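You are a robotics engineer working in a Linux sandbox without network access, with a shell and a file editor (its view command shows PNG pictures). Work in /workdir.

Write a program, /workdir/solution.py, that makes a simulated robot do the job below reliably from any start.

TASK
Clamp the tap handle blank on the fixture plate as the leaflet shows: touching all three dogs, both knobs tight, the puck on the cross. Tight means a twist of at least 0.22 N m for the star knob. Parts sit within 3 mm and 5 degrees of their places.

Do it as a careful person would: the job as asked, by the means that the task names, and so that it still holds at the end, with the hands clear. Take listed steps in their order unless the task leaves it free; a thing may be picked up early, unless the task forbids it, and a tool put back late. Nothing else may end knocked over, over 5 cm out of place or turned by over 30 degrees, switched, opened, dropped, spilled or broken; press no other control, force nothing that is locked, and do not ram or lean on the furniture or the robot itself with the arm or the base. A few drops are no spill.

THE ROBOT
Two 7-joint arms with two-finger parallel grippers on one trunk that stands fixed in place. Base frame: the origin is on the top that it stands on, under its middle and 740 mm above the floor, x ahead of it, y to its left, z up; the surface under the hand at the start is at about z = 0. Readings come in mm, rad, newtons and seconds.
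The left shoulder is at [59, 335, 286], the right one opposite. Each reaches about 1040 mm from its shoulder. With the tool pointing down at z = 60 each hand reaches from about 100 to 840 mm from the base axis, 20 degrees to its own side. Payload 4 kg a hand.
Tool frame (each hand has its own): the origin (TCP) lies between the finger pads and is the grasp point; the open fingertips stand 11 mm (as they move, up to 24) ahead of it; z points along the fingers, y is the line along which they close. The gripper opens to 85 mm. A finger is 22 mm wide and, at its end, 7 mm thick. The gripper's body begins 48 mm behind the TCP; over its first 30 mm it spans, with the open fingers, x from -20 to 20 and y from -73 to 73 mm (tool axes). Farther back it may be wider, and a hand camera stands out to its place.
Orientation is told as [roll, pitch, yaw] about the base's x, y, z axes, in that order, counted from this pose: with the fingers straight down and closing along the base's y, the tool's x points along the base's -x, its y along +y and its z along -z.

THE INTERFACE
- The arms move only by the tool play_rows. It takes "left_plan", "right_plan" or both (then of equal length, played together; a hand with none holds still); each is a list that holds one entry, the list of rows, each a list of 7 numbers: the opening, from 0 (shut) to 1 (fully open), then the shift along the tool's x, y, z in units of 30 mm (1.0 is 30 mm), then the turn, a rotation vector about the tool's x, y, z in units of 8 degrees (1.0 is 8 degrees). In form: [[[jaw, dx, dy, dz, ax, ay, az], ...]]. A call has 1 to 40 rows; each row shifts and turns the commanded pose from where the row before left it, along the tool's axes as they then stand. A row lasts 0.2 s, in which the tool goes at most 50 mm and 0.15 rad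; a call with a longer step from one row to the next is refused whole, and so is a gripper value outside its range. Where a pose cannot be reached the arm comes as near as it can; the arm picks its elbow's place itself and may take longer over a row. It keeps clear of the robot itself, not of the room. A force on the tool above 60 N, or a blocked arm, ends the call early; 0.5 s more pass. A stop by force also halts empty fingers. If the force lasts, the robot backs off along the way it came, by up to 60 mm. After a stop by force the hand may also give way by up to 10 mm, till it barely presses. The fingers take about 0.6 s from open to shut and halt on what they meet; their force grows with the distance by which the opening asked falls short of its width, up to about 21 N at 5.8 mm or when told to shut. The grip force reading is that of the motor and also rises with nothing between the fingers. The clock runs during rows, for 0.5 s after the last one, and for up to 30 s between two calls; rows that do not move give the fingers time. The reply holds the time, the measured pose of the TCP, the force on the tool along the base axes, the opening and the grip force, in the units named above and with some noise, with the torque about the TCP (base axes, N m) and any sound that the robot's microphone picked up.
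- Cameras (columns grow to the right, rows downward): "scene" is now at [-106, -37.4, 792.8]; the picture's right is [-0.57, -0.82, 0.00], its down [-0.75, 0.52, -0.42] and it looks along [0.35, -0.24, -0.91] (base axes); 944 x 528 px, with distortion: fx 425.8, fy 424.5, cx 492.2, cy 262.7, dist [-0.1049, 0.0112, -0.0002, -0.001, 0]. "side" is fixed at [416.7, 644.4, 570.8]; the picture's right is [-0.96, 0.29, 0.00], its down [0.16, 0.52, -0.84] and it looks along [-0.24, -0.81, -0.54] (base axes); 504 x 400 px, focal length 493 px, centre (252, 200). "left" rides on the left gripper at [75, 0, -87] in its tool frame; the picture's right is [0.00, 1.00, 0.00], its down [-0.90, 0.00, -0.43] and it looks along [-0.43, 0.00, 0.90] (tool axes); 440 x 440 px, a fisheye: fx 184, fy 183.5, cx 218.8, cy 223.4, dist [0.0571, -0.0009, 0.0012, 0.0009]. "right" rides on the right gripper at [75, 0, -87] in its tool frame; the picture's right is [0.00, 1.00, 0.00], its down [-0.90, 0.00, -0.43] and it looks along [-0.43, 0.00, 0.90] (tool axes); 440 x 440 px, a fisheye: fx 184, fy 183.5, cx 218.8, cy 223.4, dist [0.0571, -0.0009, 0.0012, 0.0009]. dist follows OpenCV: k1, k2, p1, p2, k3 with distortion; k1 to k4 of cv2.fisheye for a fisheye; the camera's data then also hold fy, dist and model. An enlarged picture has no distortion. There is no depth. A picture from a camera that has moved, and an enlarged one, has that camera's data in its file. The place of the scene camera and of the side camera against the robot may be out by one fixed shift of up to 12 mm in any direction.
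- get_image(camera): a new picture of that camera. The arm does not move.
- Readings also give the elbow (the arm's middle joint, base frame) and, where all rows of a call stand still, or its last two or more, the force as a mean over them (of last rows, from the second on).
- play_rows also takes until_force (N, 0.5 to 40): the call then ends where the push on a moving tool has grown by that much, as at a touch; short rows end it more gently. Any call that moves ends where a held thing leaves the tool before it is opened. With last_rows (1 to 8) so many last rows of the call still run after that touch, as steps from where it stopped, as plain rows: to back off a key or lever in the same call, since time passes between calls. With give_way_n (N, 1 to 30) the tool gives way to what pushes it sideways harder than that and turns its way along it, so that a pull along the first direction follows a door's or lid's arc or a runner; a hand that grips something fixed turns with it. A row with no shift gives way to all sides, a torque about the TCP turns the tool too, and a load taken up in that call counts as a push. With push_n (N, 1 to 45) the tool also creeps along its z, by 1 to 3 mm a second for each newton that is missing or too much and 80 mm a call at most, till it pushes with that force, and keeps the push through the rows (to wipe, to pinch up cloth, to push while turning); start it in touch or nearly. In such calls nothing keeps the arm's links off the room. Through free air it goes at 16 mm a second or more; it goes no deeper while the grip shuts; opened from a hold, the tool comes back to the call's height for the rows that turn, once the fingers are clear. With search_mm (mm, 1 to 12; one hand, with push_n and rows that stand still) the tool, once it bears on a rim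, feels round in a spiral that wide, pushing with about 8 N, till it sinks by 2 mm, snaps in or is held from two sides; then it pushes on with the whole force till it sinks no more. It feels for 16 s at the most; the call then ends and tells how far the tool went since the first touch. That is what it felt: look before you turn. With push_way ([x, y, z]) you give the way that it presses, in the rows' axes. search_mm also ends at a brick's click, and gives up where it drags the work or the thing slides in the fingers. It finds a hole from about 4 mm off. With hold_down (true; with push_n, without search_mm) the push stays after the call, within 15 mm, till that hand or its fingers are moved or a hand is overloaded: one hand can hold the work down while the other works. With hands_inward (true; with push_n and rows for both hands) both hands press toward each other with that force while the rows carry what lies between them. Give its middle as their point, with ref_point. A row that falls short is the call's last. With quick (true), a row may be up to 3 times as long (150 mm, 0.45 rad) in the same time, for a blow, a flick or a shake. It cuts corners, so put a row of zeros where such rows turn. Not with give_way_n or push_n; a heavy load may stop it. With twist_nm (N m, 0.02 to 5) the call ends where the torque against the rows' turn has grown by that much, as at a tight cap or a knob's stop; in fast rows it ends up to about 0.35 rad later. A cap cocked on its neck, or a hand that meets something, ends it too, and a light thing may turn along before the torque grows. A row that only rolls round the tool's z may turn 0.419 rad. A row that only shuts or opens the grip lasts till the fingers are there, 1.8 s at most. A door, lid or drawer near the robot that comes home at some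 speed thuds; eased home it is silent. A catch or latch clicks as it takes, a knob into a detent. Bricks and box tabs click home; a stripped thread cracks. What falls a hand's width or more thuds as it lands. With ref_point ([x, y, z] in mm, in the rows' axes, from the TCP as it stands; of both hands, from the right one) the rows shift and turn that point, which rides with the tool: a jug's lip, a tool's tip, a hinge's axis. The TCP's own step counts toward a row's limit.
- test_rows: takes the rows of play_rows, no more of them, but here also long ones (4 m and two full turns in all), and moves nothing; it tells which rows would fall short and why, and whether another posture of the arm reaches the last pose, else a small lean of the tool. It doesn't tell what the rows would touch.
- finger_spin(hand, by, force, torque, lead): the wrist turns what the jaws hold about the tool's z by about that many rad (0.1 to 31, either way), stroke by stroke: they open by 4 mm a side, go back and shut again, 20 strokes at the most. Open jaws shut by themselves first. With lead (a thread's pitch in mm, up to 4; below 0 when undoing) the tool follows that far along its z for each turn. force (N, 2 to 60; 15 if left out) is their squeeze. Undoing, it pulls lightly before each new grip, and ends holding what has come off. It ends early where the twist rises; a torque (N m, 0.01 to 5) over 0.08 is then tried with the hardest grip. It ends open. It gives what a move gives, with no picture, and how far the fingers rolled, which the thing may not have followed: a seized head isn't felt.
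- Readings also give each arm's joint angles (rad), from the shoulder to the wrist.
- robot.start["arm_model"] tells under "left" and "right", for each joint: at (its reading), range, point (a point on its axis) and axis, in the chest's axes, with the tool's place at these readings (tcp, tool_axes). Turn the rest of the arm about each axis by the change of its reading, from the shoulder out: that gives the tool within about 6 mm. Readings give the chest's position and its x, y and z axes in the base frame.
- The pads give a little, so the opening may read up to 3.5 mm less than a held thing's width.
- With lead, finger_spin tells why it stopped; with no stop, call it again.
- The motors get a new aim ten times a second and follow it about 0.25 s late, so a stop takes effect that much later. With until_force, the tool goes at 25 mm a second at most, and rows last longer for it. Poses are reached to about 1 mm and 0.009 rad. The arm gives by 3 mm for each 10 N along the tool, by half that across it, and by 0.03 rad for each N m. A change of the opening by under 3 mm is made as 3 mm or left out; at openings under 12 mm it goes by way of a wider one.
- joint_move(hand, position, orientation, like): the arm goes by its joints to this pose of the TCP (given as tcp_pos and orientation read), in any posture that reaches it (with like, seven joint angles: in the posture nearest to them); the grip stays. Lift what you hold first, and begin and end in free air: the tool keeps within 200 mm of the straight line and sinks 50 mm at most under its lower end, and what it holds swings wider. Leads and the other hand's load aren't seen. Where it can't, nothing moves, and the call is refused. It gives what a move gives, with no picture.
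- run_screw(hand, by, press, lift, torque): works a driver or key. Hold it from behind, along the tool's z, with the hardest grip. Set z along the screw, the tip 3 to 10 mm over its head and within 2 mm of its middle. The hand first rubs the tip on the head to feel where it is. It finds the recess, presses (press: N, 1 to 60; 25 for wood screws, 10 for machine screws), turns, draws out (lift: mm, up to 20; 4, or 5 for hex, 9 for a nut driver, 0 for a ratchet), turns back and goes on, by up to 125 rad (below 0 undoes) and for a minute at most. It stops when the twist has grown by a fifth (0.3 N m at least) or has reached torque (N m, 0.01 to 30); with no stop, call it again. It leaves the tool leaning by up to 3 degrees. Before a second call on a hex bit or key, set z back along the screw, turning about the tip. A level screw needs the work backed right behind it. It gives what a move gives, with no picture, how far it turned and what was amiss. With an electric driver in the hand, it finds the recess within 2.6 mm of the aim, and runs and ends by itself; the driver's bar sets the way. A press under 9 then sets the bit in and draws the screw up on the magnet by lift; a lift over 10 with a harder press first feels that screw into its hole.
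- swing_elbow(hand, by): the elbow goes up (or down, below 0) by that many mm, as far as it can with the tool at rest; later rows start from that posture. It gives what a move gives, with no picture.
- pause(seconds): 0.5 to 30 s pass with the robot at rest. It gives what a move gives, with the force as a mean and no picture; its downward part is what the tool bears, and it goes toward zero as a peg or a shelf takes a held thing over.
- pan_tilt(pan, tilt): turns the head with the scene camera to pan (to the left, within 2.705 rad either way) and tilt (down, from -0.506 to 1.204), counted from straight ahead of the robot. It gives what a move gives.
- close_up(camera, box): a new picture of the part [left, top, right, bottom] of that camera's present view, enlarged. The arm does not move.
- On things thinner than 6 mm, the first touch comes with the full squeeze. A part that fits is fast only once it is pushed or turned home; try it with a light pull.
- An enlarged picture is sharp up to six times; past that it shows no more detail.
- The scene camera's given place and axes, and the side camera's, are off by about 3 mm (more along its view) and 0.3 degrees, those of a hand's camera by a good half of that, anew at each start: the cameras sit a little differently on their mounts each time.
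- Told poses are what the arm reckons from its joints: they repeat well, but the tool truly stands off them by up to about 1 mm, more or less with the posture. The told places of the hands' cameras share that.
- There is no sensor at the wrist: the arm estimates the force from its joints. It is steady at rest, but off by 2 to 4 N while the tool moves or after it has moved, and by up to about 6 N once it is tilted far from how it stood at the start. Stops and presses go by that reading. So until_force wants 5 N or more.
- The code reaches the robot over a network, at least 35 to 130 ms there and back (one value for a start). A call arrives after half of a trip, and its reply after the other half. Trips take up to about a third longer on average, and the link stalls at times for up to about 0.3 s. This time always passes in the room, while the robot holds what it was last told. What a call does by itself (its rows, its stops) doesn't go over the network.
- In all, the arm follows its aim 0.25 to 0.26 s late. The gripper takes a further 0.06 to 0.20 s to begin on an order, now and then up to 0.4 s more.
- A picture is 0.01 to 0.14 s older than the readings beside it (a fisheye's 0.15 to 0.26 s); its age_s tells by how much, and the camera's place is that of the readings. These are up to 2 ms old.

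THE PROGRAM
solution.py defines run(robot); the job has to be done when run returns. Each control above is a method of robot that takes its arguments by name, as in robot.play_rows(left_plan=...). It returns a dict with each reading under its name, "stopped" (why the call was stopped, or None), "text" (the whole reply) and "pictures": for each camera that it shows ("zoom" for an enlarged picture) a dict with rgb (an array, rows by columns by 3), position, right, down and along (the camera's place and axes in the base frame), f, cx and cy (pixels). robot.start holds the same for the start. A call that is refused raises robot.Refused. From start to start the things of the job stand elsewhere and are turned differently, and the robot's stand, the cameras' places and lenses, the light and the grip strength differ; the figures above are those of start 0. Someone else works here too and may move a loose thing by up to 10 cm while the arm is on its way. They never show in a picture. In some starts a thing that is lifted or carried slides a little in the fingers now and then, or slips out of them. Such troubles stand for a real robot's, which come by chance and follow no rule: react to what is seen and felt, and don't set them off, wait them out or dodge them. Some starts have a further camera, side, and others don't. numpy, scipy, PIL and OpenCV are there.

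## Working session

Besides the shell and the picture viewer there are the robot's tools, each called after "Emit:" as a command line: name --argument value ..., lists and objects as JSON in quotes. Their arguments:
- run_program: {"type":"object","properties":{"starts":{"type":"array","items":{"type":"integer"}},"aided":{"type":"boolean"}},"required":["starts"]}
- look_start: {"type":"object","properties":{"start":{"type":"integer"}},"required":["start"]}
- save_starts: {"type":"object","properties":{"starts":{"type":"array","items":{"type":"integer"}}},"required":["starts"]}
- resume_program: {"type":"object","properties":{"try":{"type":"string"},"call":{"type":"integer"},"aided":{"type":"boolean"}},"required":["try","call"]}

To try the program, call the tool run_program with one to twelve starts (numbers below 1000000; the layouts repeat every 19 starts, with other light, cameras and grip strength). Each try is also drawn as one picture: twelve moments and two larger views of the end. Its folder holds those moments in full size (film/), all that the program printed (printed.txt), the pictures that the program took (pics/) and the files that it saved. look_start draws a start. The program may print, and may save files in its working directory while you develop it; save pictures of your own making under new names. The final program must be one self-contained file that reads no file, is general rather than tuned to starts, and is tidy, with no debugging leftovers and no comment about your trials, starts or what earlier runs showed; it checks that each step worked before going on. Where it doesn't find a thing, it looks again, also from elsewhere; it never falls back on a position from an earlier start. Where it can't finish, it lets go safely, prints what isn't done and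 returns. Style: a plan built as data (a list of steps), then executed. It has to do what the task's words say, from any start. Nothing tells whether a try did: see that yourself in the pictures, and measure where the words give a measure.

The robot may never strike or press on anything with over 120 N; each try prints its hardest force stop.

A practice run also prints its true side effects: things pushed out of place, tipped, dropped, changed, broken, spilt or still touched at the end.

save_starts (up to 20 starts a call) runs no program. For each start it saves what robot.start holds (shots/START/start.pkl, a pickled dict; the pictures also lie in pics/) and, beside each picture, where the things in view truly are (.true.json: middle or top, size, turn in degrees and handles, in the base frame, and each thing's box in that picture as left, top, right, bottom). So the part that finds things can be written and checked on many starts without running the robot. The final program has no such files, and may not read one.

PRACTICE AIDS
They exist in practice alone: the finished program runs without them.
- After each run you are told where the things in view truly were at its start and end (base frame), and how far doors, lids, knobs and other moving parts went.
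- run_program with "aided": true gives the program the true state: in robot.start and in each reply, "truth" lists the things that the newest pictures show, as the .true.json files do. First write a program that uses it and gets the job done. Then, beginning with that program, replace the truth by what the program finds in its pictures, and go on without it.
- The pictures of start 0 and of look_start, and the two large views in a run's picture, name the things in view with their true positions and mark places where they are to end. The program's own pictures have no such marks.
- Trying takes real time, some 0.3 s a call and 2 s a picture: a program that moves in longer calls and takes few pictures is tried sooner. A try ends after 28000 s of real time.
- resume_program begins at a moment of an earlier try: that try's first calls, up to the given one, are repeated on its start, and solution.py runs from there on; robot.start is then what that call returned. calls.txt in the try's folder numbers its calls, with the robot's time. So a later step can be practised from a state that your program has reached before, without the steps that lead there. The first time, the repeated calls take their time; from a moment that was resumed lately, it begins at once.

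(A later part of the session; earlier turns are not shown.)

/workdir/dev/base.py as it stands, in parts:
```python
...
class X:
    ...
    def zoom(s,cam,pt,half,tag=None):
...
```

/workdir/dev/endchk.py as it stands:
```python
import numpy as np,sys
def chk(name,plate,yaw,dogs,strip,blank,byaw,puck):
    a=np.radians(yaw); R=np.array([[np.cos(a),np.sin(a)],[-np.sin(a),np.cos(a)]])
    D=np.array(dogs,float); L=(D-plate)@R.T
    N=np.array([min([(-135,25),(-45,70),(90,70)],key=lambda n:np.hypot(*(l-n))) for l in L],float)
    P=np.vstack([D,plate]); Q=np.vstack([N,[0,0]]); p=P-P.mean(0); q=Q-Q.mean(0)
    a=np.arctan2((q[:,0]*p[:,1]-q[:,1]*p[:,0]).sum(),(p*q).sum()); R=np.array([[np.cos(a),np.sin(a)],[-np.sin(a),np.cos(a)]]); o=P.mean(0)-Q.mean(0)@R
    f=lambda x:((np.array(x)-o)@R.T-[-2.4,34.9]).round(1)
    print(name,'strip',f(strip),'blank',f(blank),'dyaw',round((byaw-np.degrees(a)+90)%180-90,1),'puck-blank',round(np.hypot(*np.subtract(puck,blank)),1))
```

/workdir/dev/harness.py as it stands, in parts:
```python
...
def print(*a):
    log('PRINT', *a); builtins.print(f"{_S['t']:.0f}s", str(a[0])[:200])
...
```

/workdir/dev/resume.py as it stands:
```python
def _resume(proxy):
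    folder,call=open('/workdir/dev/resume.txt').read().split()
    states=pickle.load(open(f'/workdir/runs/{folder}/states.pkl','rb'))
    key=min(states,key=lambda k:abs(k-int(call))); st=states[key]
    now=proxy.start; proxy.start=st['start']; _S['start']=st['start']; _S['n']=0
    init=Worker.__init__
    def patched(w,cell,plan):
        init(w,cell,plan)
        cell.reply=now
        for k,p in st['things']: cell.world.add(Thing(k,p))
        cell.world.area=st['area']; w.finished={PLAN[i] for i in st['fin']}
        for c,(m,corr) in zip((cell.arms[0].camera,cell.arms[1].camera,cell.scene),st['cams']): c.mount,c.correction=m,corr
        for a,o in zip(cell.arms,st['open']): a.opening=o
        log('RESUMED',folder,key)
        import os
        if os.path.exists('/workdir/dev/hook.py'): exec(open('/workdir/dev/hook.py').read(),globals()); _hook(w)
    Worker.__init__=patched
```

```bash
cd /workdir/dev; rm -rf /tmp/src_065; cp -r ../src /tmp/src_065; python - <<'E'
from endchk import chk
chk(230,(220,-98),-90,[(245,37),(291,-188),(291,-53)],(255,-96),(255,-96),90,(255,-95))
chk(231,(270,-150),-90,[(341,-240),(341,-105),(295,-14)],(305,-147),(305,-147),90,(305,-148))
chk(232,(270,-150),-90,[(341,-240),(341,-105),(295,-14)],(305,-147),(305,-147),90,(305,-148))
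chk(233,(270,-150),-90,[(340,-105),(295,-14),(340,-240)],(305,-147),(304,-147),90,(306,-147))
chk(234,(232,-144),-83,[(313,-225),(241,-7),(297,-91)],(267,-137),(267,-138),97,(267,-137))
chk(235,(220,-200),-90,[(291,-290),(291,-155),(245,-64)],(255,-197),(255,-197),90,(255,-196))
chk(236,(232,-108),176,[(365,-142),(137,-171),(272,-181)],(232,-142),(232,-142),-4,(231,-143))
chk(237,(266,-74),-26,[(378,-50),(256,8),(156,8)],(279,-42),(279,-42),-26,(279,-42))
chk(238,(265,-97),170,[(394,-146),(297,-174),(164,-150)],(261,-132),(261,-132),-10,(262,-131))
chk(239,(270,-151),-90,[(294,-15),(341,-241),(340,-106)],(305,-148),(305,-148),90,(303,-149))
E
cd ..; ls runs/065_start230/pics | wc -l; ls runs/065_start230/pics | tail -30; cat dev/pic.py; head -3 runs/065_start230/calls.txt; cat dev/resume.txt; cat dev/harness.py
```

```text
230 strip [ 0.4 -0.5] blank [ 0.4 -0.5] dyaw -0.2 puck-blank 1.0
231 strip [-0.4 -0.4] blank [-0.4 -0.4] dyaw -0.1 puck-blank 1.0
232 strip [-0.4 -0.4] blank [-0.4 -0.4] dyaw -0.1 puck-blank 1.0
233 strip [-0.3  0.1] blank [-0.3 -0.9] dyaw 0.0 puck-blank 2.0
234 strip [-0.4  0.2] blank [0.5 0.1] dyaw 0.1 puck-blank 1.0
235 strip [-0.4 -0.4] blank [-0.4 -0.4] dyaw -0.1 puck-blank 1.0
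236 strip [-0.  -0.7] blank [-0.  -0.7] dyaw 0.1 puck-blank 1.4
237 strip [-0.1 -0.6] blank [-0.1 -0.6] dyaw -0.1 puck-blank 0.0
238 strip [0.3 0.2] blank [0.3 0.2] dyaw 0.3 puck-blank 1.4
239 strip [-0.4 -0. ] blank [-0.4 -0. ] dyaw -0.4 puck-blank 2.2
360
777_zoom.json
777_zoom.png
779_zoom.json
779_zoom.png
781_zoom.json
781_zoom.png
790_zoom.json
790_zoom.png
791_zoom.json
791_zoom.png
799_zoom.json
799_zoom.png
801_zoom.json
801_zoom.png
804_scene.json
804_scene.png
805_zoom.json
805_zoom.png
806_zoom.json
806_zoom.png
807_zoom.json
807_zoom.png
808_zoom.json
808_zoom.png
809_zoom.json
809_zoom.png
810_zoom.json
810_zoom.png
811_zoom.json
811_zoom.png
import sys,glob,cv2,numpy as np
run,start=sys.argv[1:3]; idx=[int(a) for a in sys.argv[3:]]
fs=sorted(glob.glob(f'/workdir/runs/{run}_start{start}/pics/*zoom.png'),key=lambda f:int(f.split('/')[-1].split('_')[0]))
ims=[cv2.resize(cv2.imread(fs[i-1]),(420,420)) for i in idx]
n=min(len(ims),3 if len(ims)!=4 else 4)
while len(ims)%n: ims.append(ims[0]*0)
cv2.imwrite('/tmp/a.png',np.vstack([np.hstack(ims[i:i+n]) for i in range(0,len(ims),n)]))
1 7.5 s play_rows
2 14.7 s play_rows
3 16.0 s pan_tilt
060_start209 505


# ======================= development harness (not part of the final program)
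import builtins, time, traceback, pickle, resource
np.set_printoptions(precision=1, suppress=True, linewidth=220)
_logf = open('log.txt', 'a')
_S = dict(t=0, truth=[], n=0, pics=0, fmax=0)
def log(*a): builtins.print(f"[{_S['t']:6.1f} c{_S['n']}]", *a, file=_logf, flush=True)
def print(*a):
    log('PRINT', *a); builtins.print(f"{_S['t']:.0f}s", str(a[0])[:200])
_NAMES={'fixture plate':'plate','brass stop dog':'dog','fiberboard spoil strip':'strip','walnut tap handle blank':'blank','touch-off puck':'puck','heel post':'post','clamp bar':'bar','star knob':'knob','fixture leaflet':'leaflet','pin board':'board'}
_ZC=dict(dog=4.25,post=9.25,knob=11.5,puck=8,strip=4,blank=12,bar=6,plate=35,board=14,leaflet=0)
def _mid(t): return carry(t.pose, np.array([[-4.5*(t.kind=='bar'),0,_ZC[t.kind]]]))[0]
def _true(t):
    c=[x for x in _S['truth'] if _NAMES.get(x['name'])==t.kind]
    if not c: return 'no truth'
    x=min(c,key=lambda x:norm(np.array(x['centre'])-_mid(t)))
    return f"err {_mid(t)-x['centre']} trueT{x['tilt']} yaw{x['yaw']}"
def _d(t): return f"{t.kind} {_mid(t)} T{tilt(t.pose):.1f} h{heading(t.pose):.1f}"
class _Proxy:
    def __init__(s, r): s.r=r; s.start=r.start; s.Refused=r.Refused
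    def __getattr__(s, name):
        f=getattr(s.r,name)
        def g(**k):
            r=f(**k); _S['n']+=1; _S['t']=r.get('time_s',_S['t'])
            if r.get('truth') is not None: _S['truth']=r['truth']
            if name=='swing_elbow': log('   SWING',k,np.array(r[k['hand']+'_joint angles']),np.array(r[k['hand']+'_elbow']),np.array(r[k['hand']+'_tcp_pos']),r['stopped'])
            if name=='close_up': _S['pics']+=1; log('   pic',_S['pics'],k)
            for h in('left','right'):
                if h+'_plan' in k and name=='test_rows':
                    if 'fall short' in r['text']: log('   TEST',r['text'][:200])
                elif h+'_plan' in k:
                    rows=k[h+'_plan'][0]; F=np.array(r[h+'_wrist_force'])
                    snd={a:b for a,b in r.items() if any(w in a for w in('sound','hear','micro'))}
                    if 'left the tool' in (r['stopped'] or ''): log('SLIP',r['text'][:120])
                    log('   ',h[0].upper(),len(rows),'jaw',round(rows[-1][0]*85),{a:(np.round(b,2).tolist() if isinstance(b,list) else b) for a,b in k.items() if 'plan' not in a} or '','->',np.array(r[h+'_tcp_pos']),np.degrees(r[h+'_orientation']),'F',F,'Tz',r[h+'_ft_torque'][2],'w',r[h+'_width'],'j',np.array(r[h+'_joint angles']),(r['stopped'] or '')[:150],snd or '')
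                    if snd and any(snd.values()): _S.setdefault('sounds',[]).append((round(_S['t']),*snd.values()))
            return r
        return g
def _wrap(cls,name,pre=None,post=None):
    f=getattr(cls,name) if cls else globals()[name]
    def g(*a,**k):
        x=pre(*a,**k) if pre else None
        r=f(*a,**k)
        if post: post(r,x,*a,**k)
        return r
    if cls: setattr(cls,name,g)
    else: globals()[name]=g
def _dump(w):
    c=w.cell
    d=dict(things=[(t.kind,t.pose) for t in w.world.things],area=w.world.area,fin=[i for i,s in enumerate(PLAN) if s in w.finished],start=_S['start'],
        cams=[(k.mount,k.correction) for k in (c.arms[0].camera,c.arms[1].camera,c.scene)],open=[a.opening for a in c.arms])
    _S.setdefault('states',{})[_S['n']]=d; pickle.dump(_S['states'],open('states.pkl','wb'))
def _stock():
    return ' '.join(f"{_NAMES[x['name']]}{[int(c) for c in x['centre']]}y{x['yaw']:.0f}t{x['tilt']}".replace(', ',',') for x in _S['truth'] if _NAMES.get(x['name']) in('dog','blank','strip','plate'))
for _a in('survey','put','snug','square','tighten','verify','check'):
    _wrap(Worker,_a,lambda s,step:(_dump(s),log('STEP',step,'cpu',round(time.process_time()))))
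_wrap(Worker,'shove',lambda s,t,st,sp,f:log(' SHOVE',sp,f),lambda r,x,*a:log(' SHOVED',_stock()))
_wrap(Worker,'pinch',lambda s,p,f,w:log(' PINCH',p,f),lambda r,x,*a:log(' PINCHED',_stock()))
_wrap(Worker,'seat',None,lambda r,x,s,arm,t:log(' SEAT',r,arm.held.kind,_true(Thing(arm.held.kind,arm.pose@arm.hold))))
_wrap(Scout,'locate',lambda *a:_S.__setitem__('sups',[]),lambda r,x,s,t,p:log(' LOCATE',t.kind,'off',origin(inverse(s.world.plate.pose@p)@t.pose)[:2],round(r[1],1),_true(t),_S['sups'],'pic',_S['pics']))
_wrap(Worker,'loosen',lambda s,st:log(' LOOSEN',st))
_wrap(Worker,'pick',lambda s,m:log(' PICK',m.arm.side,_d(m.thing),'cost',round(m.cost,1),'width',round(m.grips.width,1),'lean',round(angle((m.start@m.grip)[:3,2],-Z)),round(angle((m.target@m.grip)[:3,2],-Z)),'to',origin(m.target)))
_wrap(Worker,'park_one',lambda s,t:log(' PARK',[_d(x) for x in t]))
_wrap(Worker,'put_aside',lambda s,a:log(' PUT ASIDE'))
def _hold(r,old,s,arm):
    t=Thing(arm.held.kind,arm.pose@arm.hold); ch=arm.hold@inverse(old); o=Thing(t.kind,arm.pose@old)
    log(' HOLD',t.kind,'shift',(t.centre-o.centre)@arm.pose[:3,:3],'turn',np.degrees(rotation_between(np.eye(4),ch)),'| old',_true(o),'| new',_true(t),'sup',_S['sups'][0],max(_S['sups'][1:]),'pic',_S['pics'])
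_wrap(Worker,'check_hold',lambda s,arm:(_S.__setitem__('sups',[]),arm.hold.copy())[1],_hold)
_wrap(None,'support',None,lambda r,x,t,*a:_S.setdefault('sups',[]).append(round(float(r[0]),2)))
_wrap(Worker,'lower',lambda s,*a:s.world.plate.pose.copy(),lambda r,x,s,*a:log(' LOWER left',round(r,1),'plate moved',origin(s.world.plate.pose-x)[:2],round(heading(s.world.plate.pose)-heading(x),2)))
_wrap(Worker,'start_thread',None,lambda r,x,s,arm:log(' THREAD',r,_true(Thing('knob',arm.pose@arm.hold)),_stock()))
_wrap(Arm,'can_follow',None,lambda r,x,s,*p:r or log(' CANNOT FOLLOW',origin(p[0]),s.body_clearance(np.array(p))))
_wrap(Worker,'feel_for_hole',None,lambda r,x,*a:log(' SEARCH sank',round(r,1)))
_wrap(Worker,'gaps',None,lambda r,x,s,st:log(' GAPS',st.kind,r.round(2).tolist(),'pic',_S['pics'],'dog tilts',[_true(s.occupant(d))[-20:].split('trueT')[-1].split()[0] for d in PLAN if d.kind=='dog']))
_wrap(None,'identify',None,lambda r,x,*a:log('  identify',round(r[0],2),_d(r[1])))
_wrap(Scout,'inspect',lambda s,g,**k:(log(' INSPECT',_d(g),k),_S.__setitem__('sups',[]))[0],lambda r,x,*a,**k:log('  found',_d(r),_true(r),_S['sups'][:1]) if r else log('  NOT found'))
_wrap(Scout,'review',lambda s,v,t=None:(_S.__setitem__('sups',[]),t and t.centre)[1],lambda r,x,s,v,t=None:log(' REVIEW',*((t.kind,'moved',t.centre-x,_true(t)) if t else ()),_S['sups'],'lost',[_d(q) for q in s.world.lost]))
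_wrap(Scout,'follow_plate',lambda s,v:(_S.__setitem__('sups',[]),s.world.plate.pose)[1],lambda r,x,s,v:log(' PLATE',_S['sups'],'elev',round(90-angle(v.pose[:3,2],-Z)),'moved',origin(s.world.plate.pose-x)[:2],_true(s.world.plate)))
_wrap(Scout,'find_fixture',None,lambda r,x,s,k,w,sh:log(' FIXTURE',_d(r),_true(r)))
_wrap(Scout,'survey',None,lambda r,x,s,**k:log(' SURVEY',[(_d(t),_true(t)) for t in s.world.things]))
_wrap(Scout,'overview',lambda *a,**k:log(' OVERVIEW'))
_wrap(Scout,'hand_view',lambda s,p,h,**k:log(' HANDVIEW',p,h))
_g=Worker.gaps
def _forced(s,st):
    r=_g(s,st)
    if FORCE_REDO and st.action=='verify' and not s.tries[st] and int(s.cell.robot.start['left_tcp_pos'][0])%3!=0: log(' FORCED REDO'); return r+2
    return r
Worker.gaps=_forced; FORCE_REDO=False
_run=run
def run(robot):
    t0=time.time()
    proxy=_Proxy(robot)
    if robot.start['time_s']<1: _S['start']={k:v for k,v in robot.start.items() if k!='truth'}
    else: exec(open('/workdir/dev/resume.py').read(),globals()); _resume(proxy)
    try: _run(proxy)
    except BaseException:
        log(traceback.format_exc()); builtins.print(traceback.format_exc()[-300:])
    builtins.print(f"sim {_S['t']:.0f}s real {time.time()-t0:.0f}s cpu {time.process_time():.0f}s calls {_S['n']} pics {_S['pics']} mem {resource.getrusage(0).ru_maxrss//1024}",_S.get('sounds',''))
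```

View /workdir/runs/065_start239/film.png

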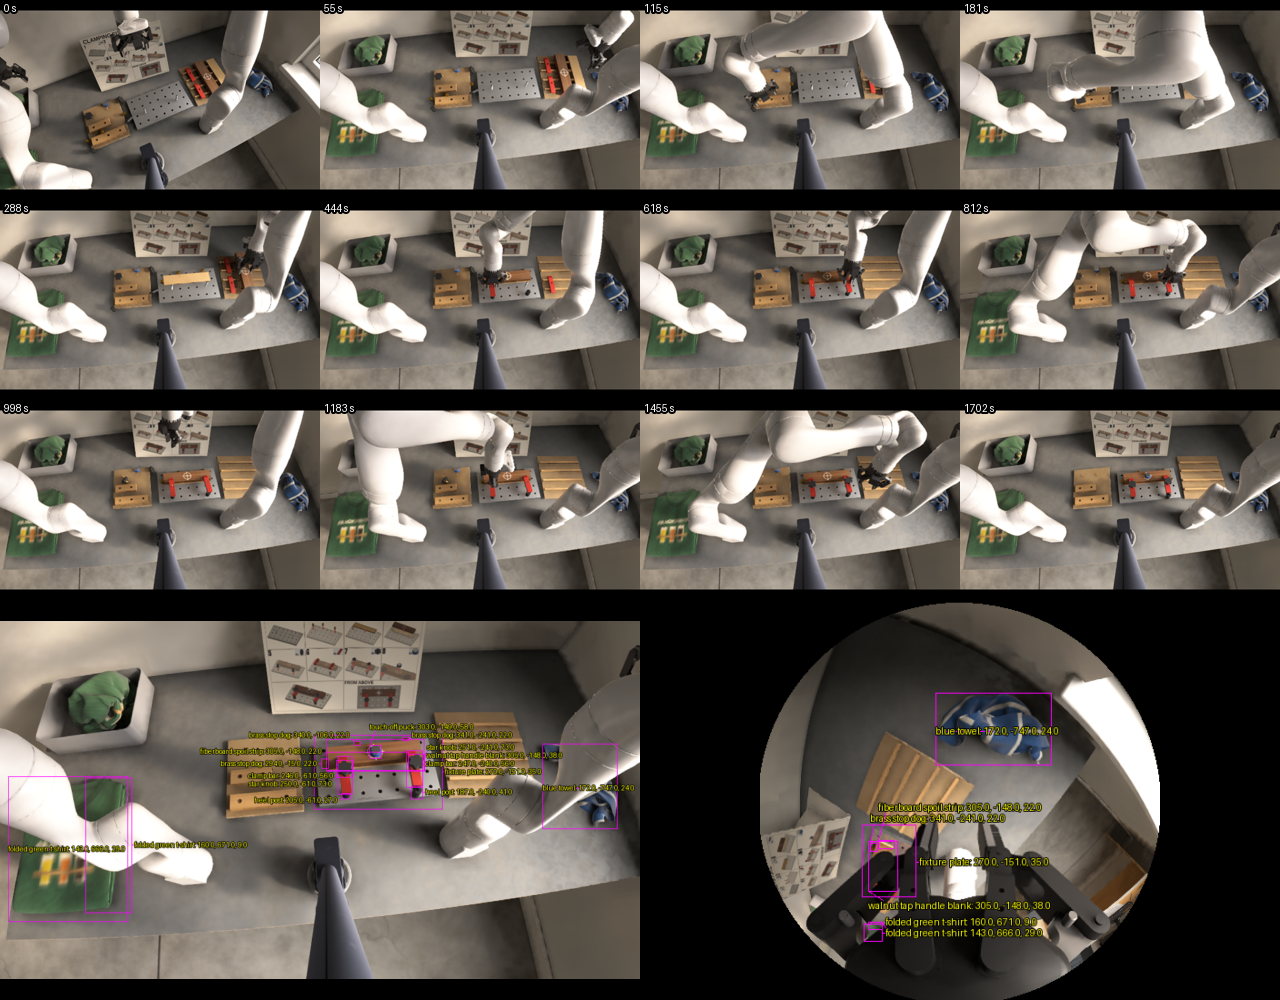

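```bash
cd /workdir; cat > dev/sheet.py <<'E'
import sys,glob,cv2,numpy as np
run,start,a,b=sys.argv[1:5]; a=int(a); b=int(b); size=int(sys.argv[5]) if len(sys.argv)>5 else 200; cols=1600//size
fs=sorted(glob.glob(f'/workdir/runs/{run}_start{start}/pics/*zoom.png'),key=lambda f:int(f.split('/')[-1].split('_')[0]))
calls=[l.split() for l in open(f'/workdir/runs/{run}_start{start}/calls.txt')]
cu=[(c[0],c[1]) for c in calls if c[-1]=='close_up']
print(len(fs),len(cu))
ims=[]
for i in range(a,min(b,len(fs))+1):
    im=cv2.resize(cv2.imread(fs[i-1]),(size,size),interpolation=cv2.INTER_AREA)
    im=np.clip(255*(im/255.)**0.75,0,255).astype(np.uint8)
    cv2.putText(im,f'{i} c{cu[i-1][0]} {float(cu[i-1][1]):.0f}s',(2,14),0,0.48,(0,255,255),1); ims.append(im)
while len(ims)%cols: ims.append(ims[0]*0)
cv2.imwrite('/tmp/a.png',np.vstack([np.hstack(ims[i:i+cols]) for i in range(0,len(ims),cols)]))
E
python dev/sheet.py 065 239 68 123 200; cat runs/065_start239/printed.txt
```

```text
294 294
Trouble with "put the bar at (90, -20)": the right hand did not arrive (it fell short)
Trouble with "put the bar at (90, -20)": the left hand did not arrive (it fell short)
Trouble with "put the bar at (90, -20)": the left hand did not arrive (it fell short)
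Trouble with "put the knob at (-90, -20)": the fingers closed to 0 mm, not on the knob
Trouble with "put the knob at (-90, -20)": not found: knob
Trouble with "tighten the knob at (90, -20)": the knob is not tight on its bar
The blank is clamped.
```

View /tmp/a.png

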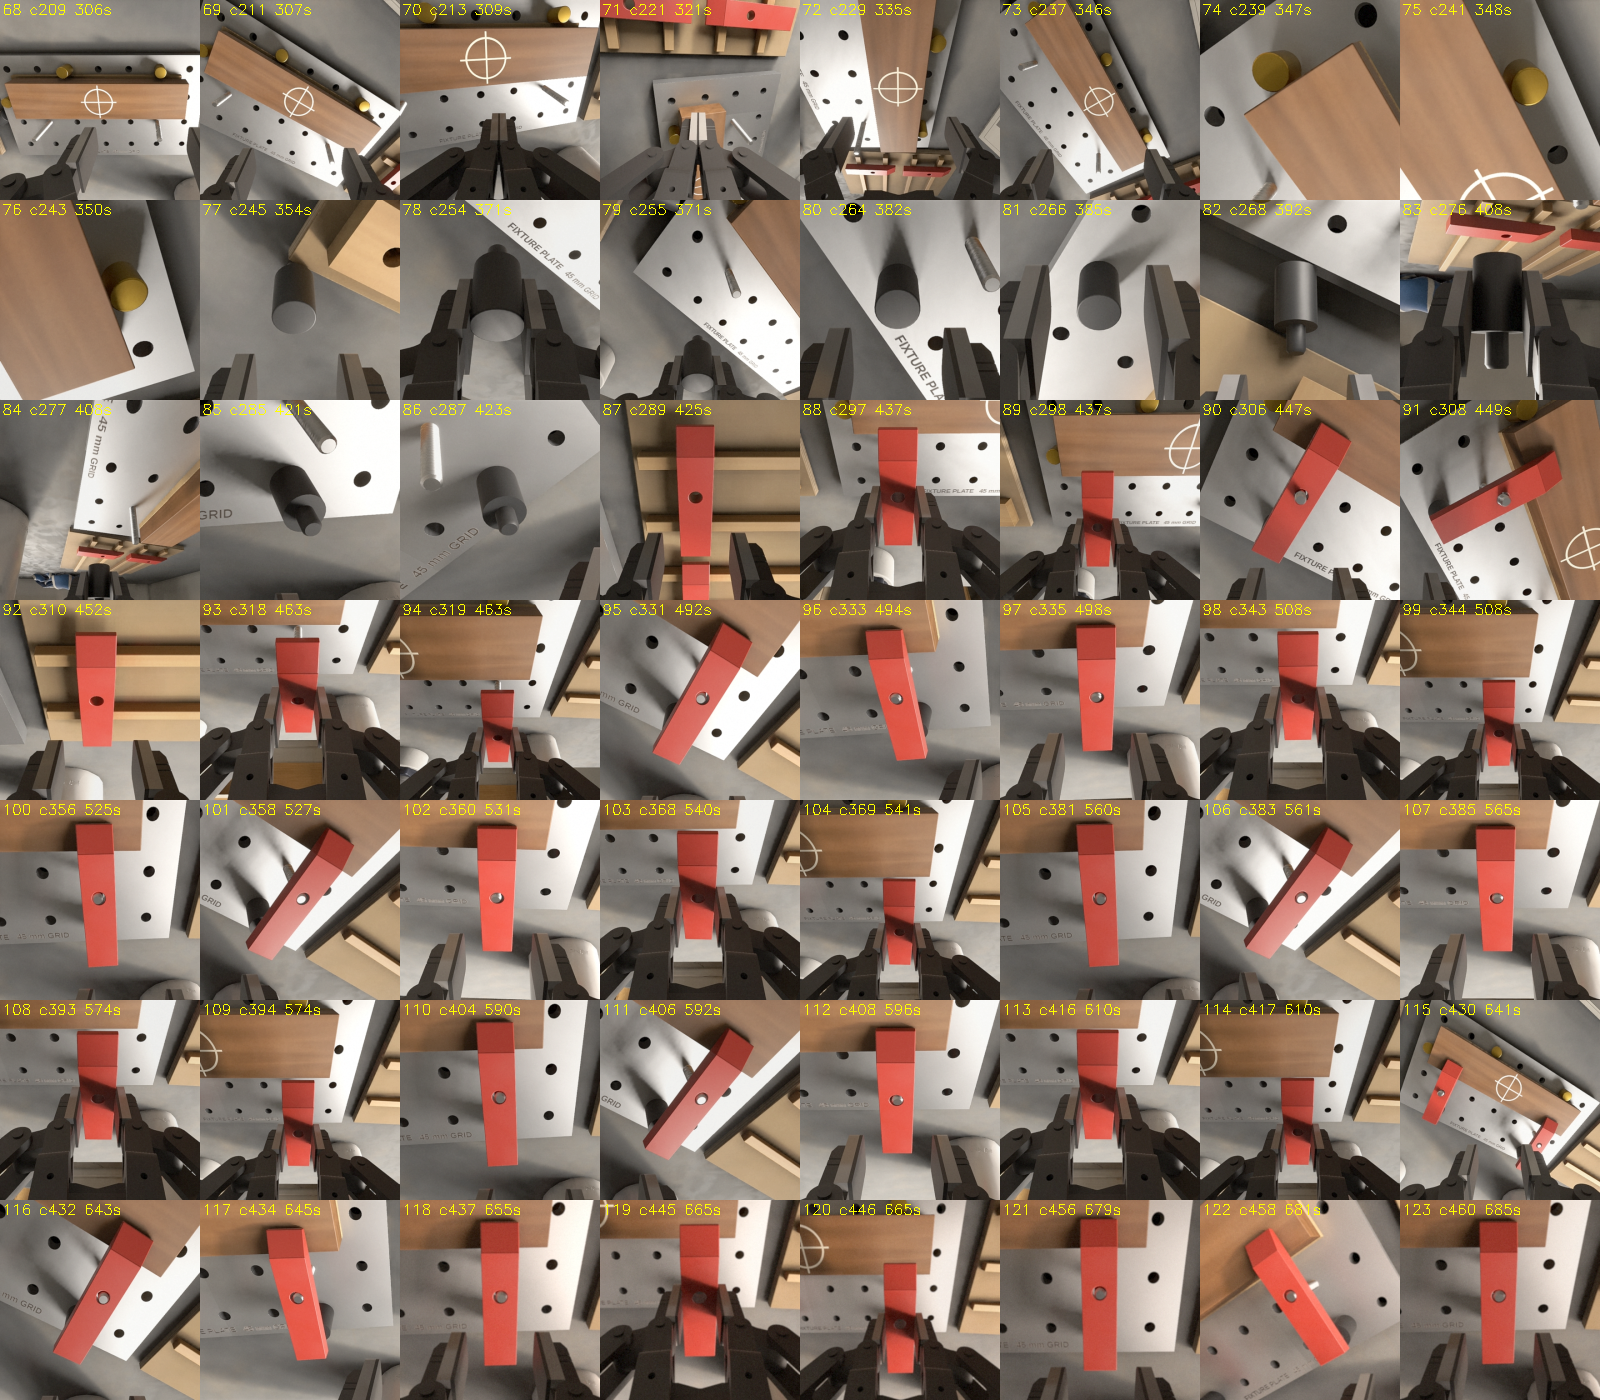

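```bash
cd /workdir; python dev/sheet.py 065 239 14 53 200; cp /tmp/a.png /tmp/b.png; python dev/sheet.py 065 230 132 171 200
```

```text
294 294
174 174
```

View /tmp/b.png

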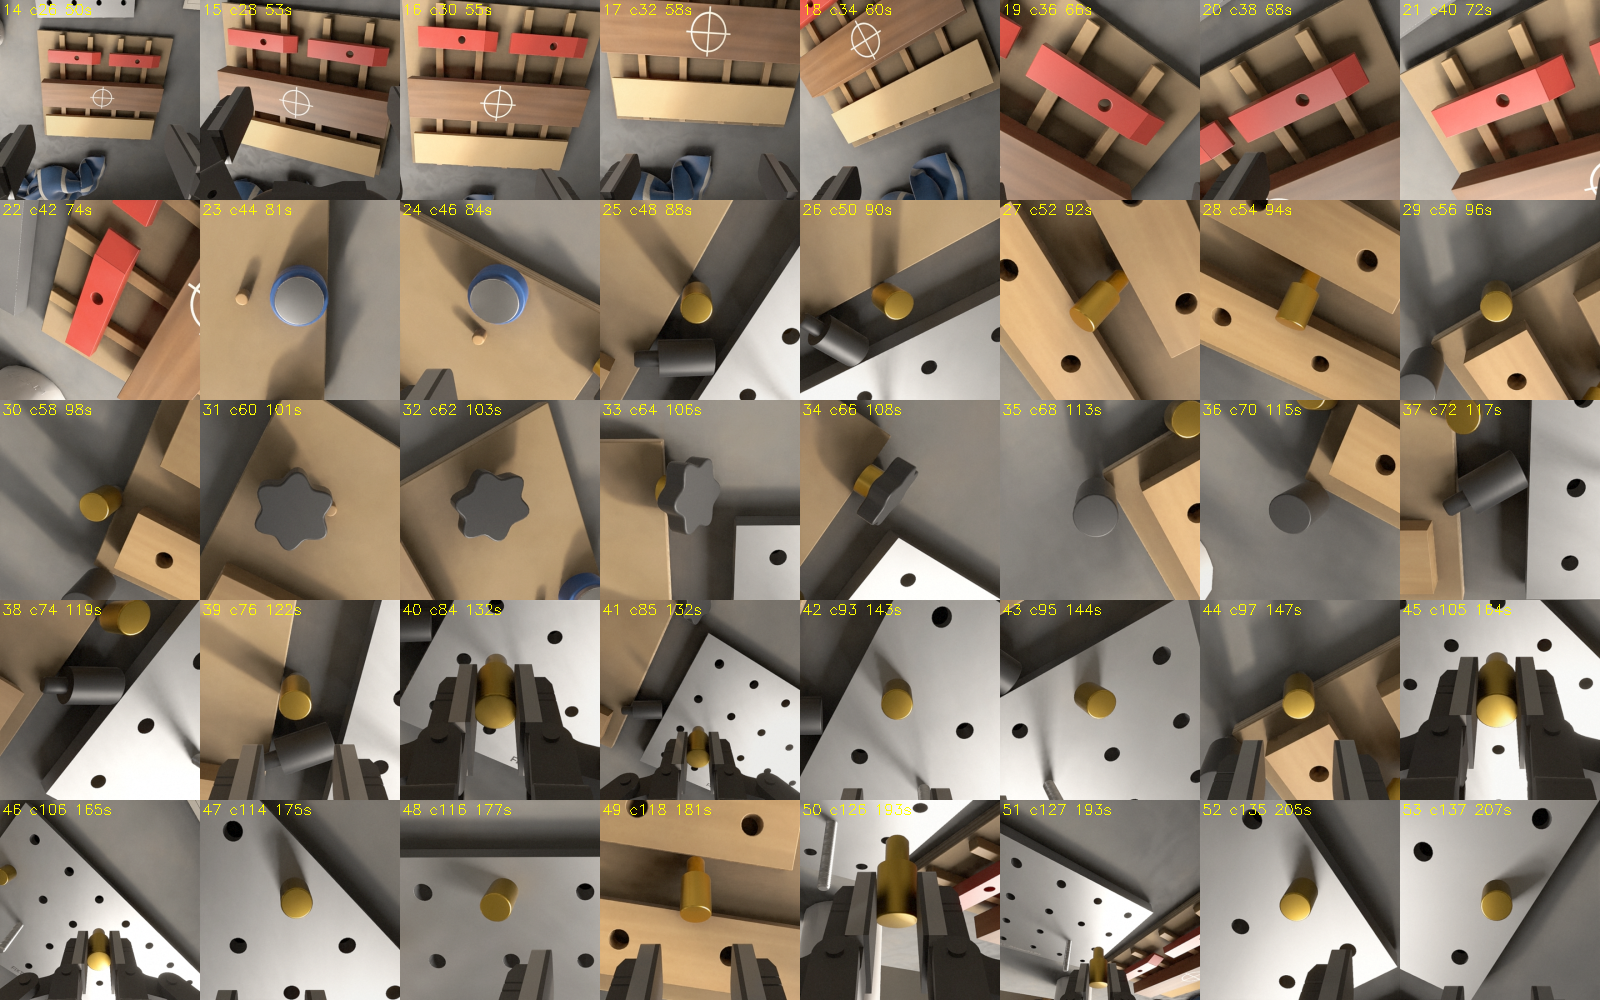

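View /tmp/a.png

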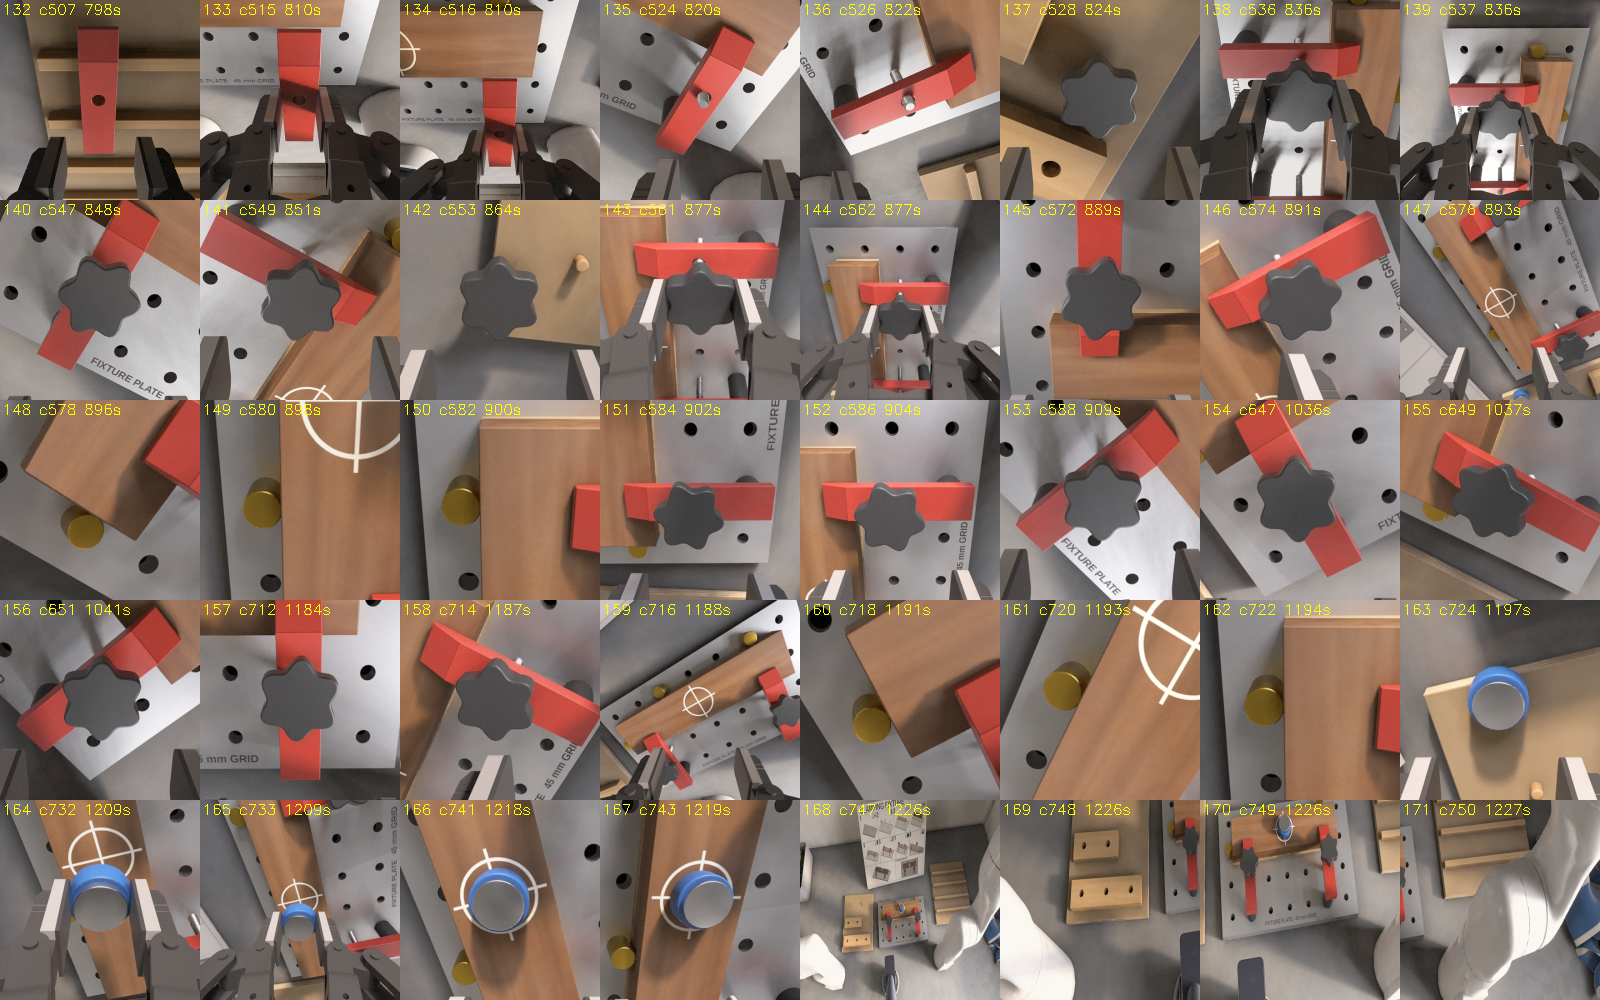

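```bash
cd /workdir; sed -n '586,713p' runs/065_start230/calls.txt | awk '{printf "%s:%s(%.1f)%s ", $1,$2,$2-p,($4=="play_rows"?"":$4); p=$2} END{print ""}'; cat dev/resume.py; cat dev/rl.py dev/tp.py | head -60; ls dev
```

```text
586:903.7(903.7)close_up 587:908.5(4.8) 588:908.6(0.1)close_up 589:908.7(0.1)test_rows 590:911.1(2.4) 591:912.9(1.8) 592:914.5(1.6) 593:916.8(2.3) 594:917.8(1.0) 595:919.5(1.7) 596:926.1(6.6) 597:927.3(1.2) 598:928.6(1.3) 599:930.8(2.2) 600:932.0(1.2) 601:933.2(1.2) 602:934.9(1.7) 603:941.1(6.2) 604:942.1(1.0) 605:943.4(1.3) 606:945.1(1.7) 607:949.3(4.2) 608:950.5(1.2) 609:954.0(3.5) 610:956.0(2.0) 611:957.3(1.3) 612:958.2(0.9) 613:960.0(1.8) 614:967.8(7.8) 615:968.8(1.0) 616:970.1(1.3) 617:971.9(1.8) 618:975.3(3.4) 619:976.3(1.0) 620:979.9(3.6) 621:981.6(1.7) 622:985.9(4.3) 623:986.9(1.0) 624:988.7(1.8) 625:994.4(5.7) 626:995.4(1.0) 627:998.2(2.8) 628:999.9(1.7) 629:1001.8(1.9) 630:1003.0(1.2) 631:1004.7(1.7) 632:1011.3(6.6) 633:1012.2(0.9) 634:1013.5(1.3) 635:1015.2(1.7) 636:1018.2(3.0) 637:1019.4(1.2) 638:1023.0(3.6) 639:1024.7(1.7) 640:1026.5(1.8) 641:1027.6(1.1) 642:1029.4(1.8) 643:1032.0(2.6) 644:1033.2(1.2) 645:1034.3(1.1) 646:1035.4(1.1) 647:1035.5(0.1)close_up 648:1037.1(1.6) 649:1037.2(0.1)close_up 650:1041.1(3.9) 651:1041.2(0.1)close_up 652:1041.4(0.2)test_rows 653:1043.8(2.4) 654:1045.7(1.9) 655:1048.0(2.3) 656:1052.0(4.0) 657:1053.0(1.0) 658:1056.9(3.9) 659:1058.5(1.6) 660:1063.0(4.5) 661:1064.0(1.0) 662:1067.9(3.9) 663:1069.7(1.8) 664:1071.5(1.8) 665:1072.7(1.2) 666:1074.5(1.8) 667:1080.3(5.8) 668:1081.2(0.9) 669:1082.5(1.3) 670:1084.1(1.6) 671:1085.8(1.7) 672:1086.8(1.0) 673:1088.6(1.8) 674:1094.4(5.8) 675:1095.5(1.1) 676:1097.7(2.2) 677:1099.5(1.8) 678:1103.1(3.6) 679:1104.0(0.9) 680:1107.9(3.9) 681:1109.5(1.6) 682:1113.3(3.8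) 683:1114.9(1.6) 684:1118.8(3.9) 685:1120.4(1.6) 686:1124.2(3.8) 687:1125.4(1.2) 688:1129.3(3.9) 689:1131.0(1.7) 690:1134.6(3.6) 691:1135.6(1.0) 692:1137.3(1.7) 693:1143.1(5.8) 694:1144.1(1.0) 695:1146.2(2.1) 696:1148.0(1.8) 697:1151.2(3.2) 698:1152.2(1.0) 699:1156.2(4.0) 700:1158.3(2.1) 701:1163.4(5.1) 702:1164.6(1.2) 703:1168.5(3.9) 704:1170.1(1.6) 705:1171.3(1.2) 706:1172.5(1.2) 707:1174.1(1.6) 708:1180.9(6.8) 709:1181.8(0.9) 710:1183.0(1.2) 711:1184.0(1.0) 712:1184.1(0.1)close_up 713:1186.5(2.4) 
def _resume(proxy):
    folder,call=open('/workdir/dev/resume.txt').read().split()
    states=pickle.load(open(f'/workdir/runs/{folder}/states.pkl','rb'))
    key=min(states,key=lambda k:abs(k-int(call))); st=states[key]
    now=proxy.start; proxy.start=st['start']; _S['start']=st['start']; _S['n']=0
    init=Worker.__init__
    def patched(w,cell,plan):
        init(w,cell,plan)
        cell.reply=now
        for k,p in st['things']: cell.world.add(Thing(k,p))
        cell.world.area=st['area']; w.finished={PLAN[i] for i in st['fin']}
        for c,(m,corr) in zip((cell.arms[0].camera,cell.arms[1].camera,cell.scene),st['cams']): c.mount,c.correction=m,corr
        for a,o in zip(cell.arms,st['open']): a.opening=o
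        log('RESUMED',folder,key)
        import os
        if os.path.exists('/workdir/dev/hook.py'): exec(open('/workdir/dev/hook.py').read(),globals()); _hook(w)
    Worker.__init__=patched
"""helpers to reload a run: log, states, views"""
import re,glob,json,pickle,cv2,numpy as np,types
from sol import *
np.set_printoptions(precision=1,suppress=True,linewidth=200)
class Run:
    def __init__(s,run,start):
        s.dir=f'/workdir/runs/{run}_start{start}'
        s.log=open(s.dir+'/log.txt').read().split('\n')
        s.states=pickle.load(open(s.dir+'/states.pkl','rb'))
        s.files=sorted(glob.glob(s.dir+'/pics/*zoom.png'),key=lambda f:int(f.split('/')[-1].split('_')[0]))
        s.pics={}; arm={}
        for i,l in enumerate(s.log):
            m=re.match(r'\[\s*([\d.]+) c(\d+)\]\s+([LR]) \d+ jaw .*-> \[(.*?)\] \[(.*?)\] F.* w ([\d.]+)',l)
            if m:
                f=lambda t:np.array(t.split(),float)
                arm[{'L':'left','R':'right'}[m[3]]]=(frame(Rotation.from_euler('xyz',f(m[5]),degrees=True).as_matrix(),f(m[4]))@DOWN,float(m[6]))
            m=re.match(r"\[\s*([\d.]+) c(\d+)\]\s+pic (\d+) \{'camera': '(\w+)'",l)
            if m: s.pics[int(m[3])]=dict(t=float(m[1]),call=int(m[2]),cam=m[4],arm=arm.get(m[4]),line=i)
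        s.start=next(iter(s.states.values()))['start']
    def state(s,call):
        ks=[k for k in s.states if k<=call and s.states[k]['things']]
        return s.states[max(ks)] if ks else s.states[min(k for k in s.states if s.states[k]['things'])]
    def world(s,call): return World([Thing(k,p.copy()) for k,p in s.state(call)['things']])
    def view(s,n):
        p=s.pics[n]; f=s.files[n-1]; pic=json.load(open(f[:-4]+'.json')); pic['rgb']=cv2.imread(f)[...,::-1].copy()
        st=s.state(p['call']); logs=np.log(s.start['pictures'][p['cam']]['rgb'].reshape(-1,3)+8.0)
        cam=types.SimpleNamespace(correction=st['cams'][['left','right','scene'].index(p['cam'])][1],cast=np.median(logs-logs[:,1:2],0))
        v=View(cam,pic)
        if p['arm']: v.cover(carry_balls(p['arm'][0],gripper_balls(p['arm'][1])))
        return v
def draw(v,things,world=None,size=520):
    im=v.rgb[...,::-1].copy(); im[v.hidden>0]//=2; k=size/im.shape[1]; im=cv2.resize(im,None,fx=k,fy=k)
    for t in things:
        pts=outline(t.kind,t.pose,v.eye,2)[0]; pts=pts[in_sight(pts,t,v,world)]
        for p in (v.project(pts)+.5)*k: cv2.circle(im,tuple(map(int,p)),1,(0,255,0),-1)
    return im
def rectify(v,pose,z,half=(170,170),k=2):
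    u,w=np.meshgrid(np.arange(-half[0],half[0],1/k),np.arange(half[1],-half[1],-1/k))
    px=v.project(carry(pose,np.c_[u.ravel(),w.ravel(),np.full(u.size,z)])).astype(np.float32).reshape(*u.shape,2)
    im=cv2.remap(v.rgb[...,::-1].copy(),px[...,0],px[...,1],cv2.INTER_LINEAR)
    for a in range(-150,151,50):
        cv2.line(im,(int((a+half[0])*k),0),(int((a+half[0])*k),12),(0,255,0)); cv2.line(im,(0,int((half[1]-a)*k)),(12,int((half[1]-a)*k)),(0,255,0))
    return im
from tq import *
import sys
WS={**pickle.load(open('worlds0.pkl','rb')),**pickle.load(open('worlds1.pkl','rb'))}
def lean(p): return angle(p[:3,2],-Z)
class W2(Worker):
    def pick(s,m):
        s.m=m
        if not m.arm.resting: pass
        for a in s.cell.arms:
            if a is not m.arm: s.cell.put(a,a.rest)
        h=backed_off(m.start@m.grip,gripper_balls(m.opening)); m.arm.opening=m.opening
        r=m.arm.route(h)
        if not r: print('R1',origin(m.arm.pose),m.arm.joints,origin(h),m.arm.posture(h)[0],why(m.arm,np.array([h]),m.arm.balls(),[]),m.arm.link_clearance(m.arm.posture(h)[0]),m.arm.link_clearance(m.arm.joints),m.arm.clearance(np.array([m.arm.pose,h]),m.arm.balls(),floor=70))
        s.cell.put(m.arm,h)
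        s.world.things.remove(m.thing); m.arm.held=m.thing; m.arm.hold=inverse(m.grip); s.cell.reply[m.arm.side+'_width']=m.grips.width
        p=m.start@m.grip; s.cell.put(m.arm,shift(z=max(30,HIGH-lowest(p,m.arm.balls())))@p)
        g=m.target@m.grip; h=shift(z=max(ENTRY.get(m.thing.kind,0)+15,HIGH-lowest(g,m.arm.balls())))@g
__pycache__
adhoc.py
base.py
build.sh
c1.py
calib.pkl
data.py
deploy.sh
e1.py
e10.py
e2.py
e3.py
e4.py
e5.py
e6.py
e7.py
e8.py
e9.py
ed.py
endchk.py
guard.pkl
harness.py
kin0.py
lg.sh
mkworlds.py
mont.py
o0.txt
o1.txt
ov.py
p0.txt
pic.py
probe_solution.py
resume.py
resume.txt
rl.py
sheet.py
small.pkl
sol.py
t1.py
t10.py
t11.py
t12.py
t13.py
t14.py
t15.py
t16.py
t17.py
t18.py
t19.py
t2.py
t20.py
t21.py
t22.py
t23.py
t24.py
t25.py
t26.py
t27.py
t3.py
t30.py
t31.py
t32.py
t33.py
t4.py
t5.py
t6.py
t7.py
t8.py
t9.py
td.py
tf.py
tg.py
tg2.py
tg3.py
tg4.py
tk.py
tp.py
tq.py
tr.py
truth.py
trv.py
vt.py
worlds0.pkl
worlds1.pkl
```

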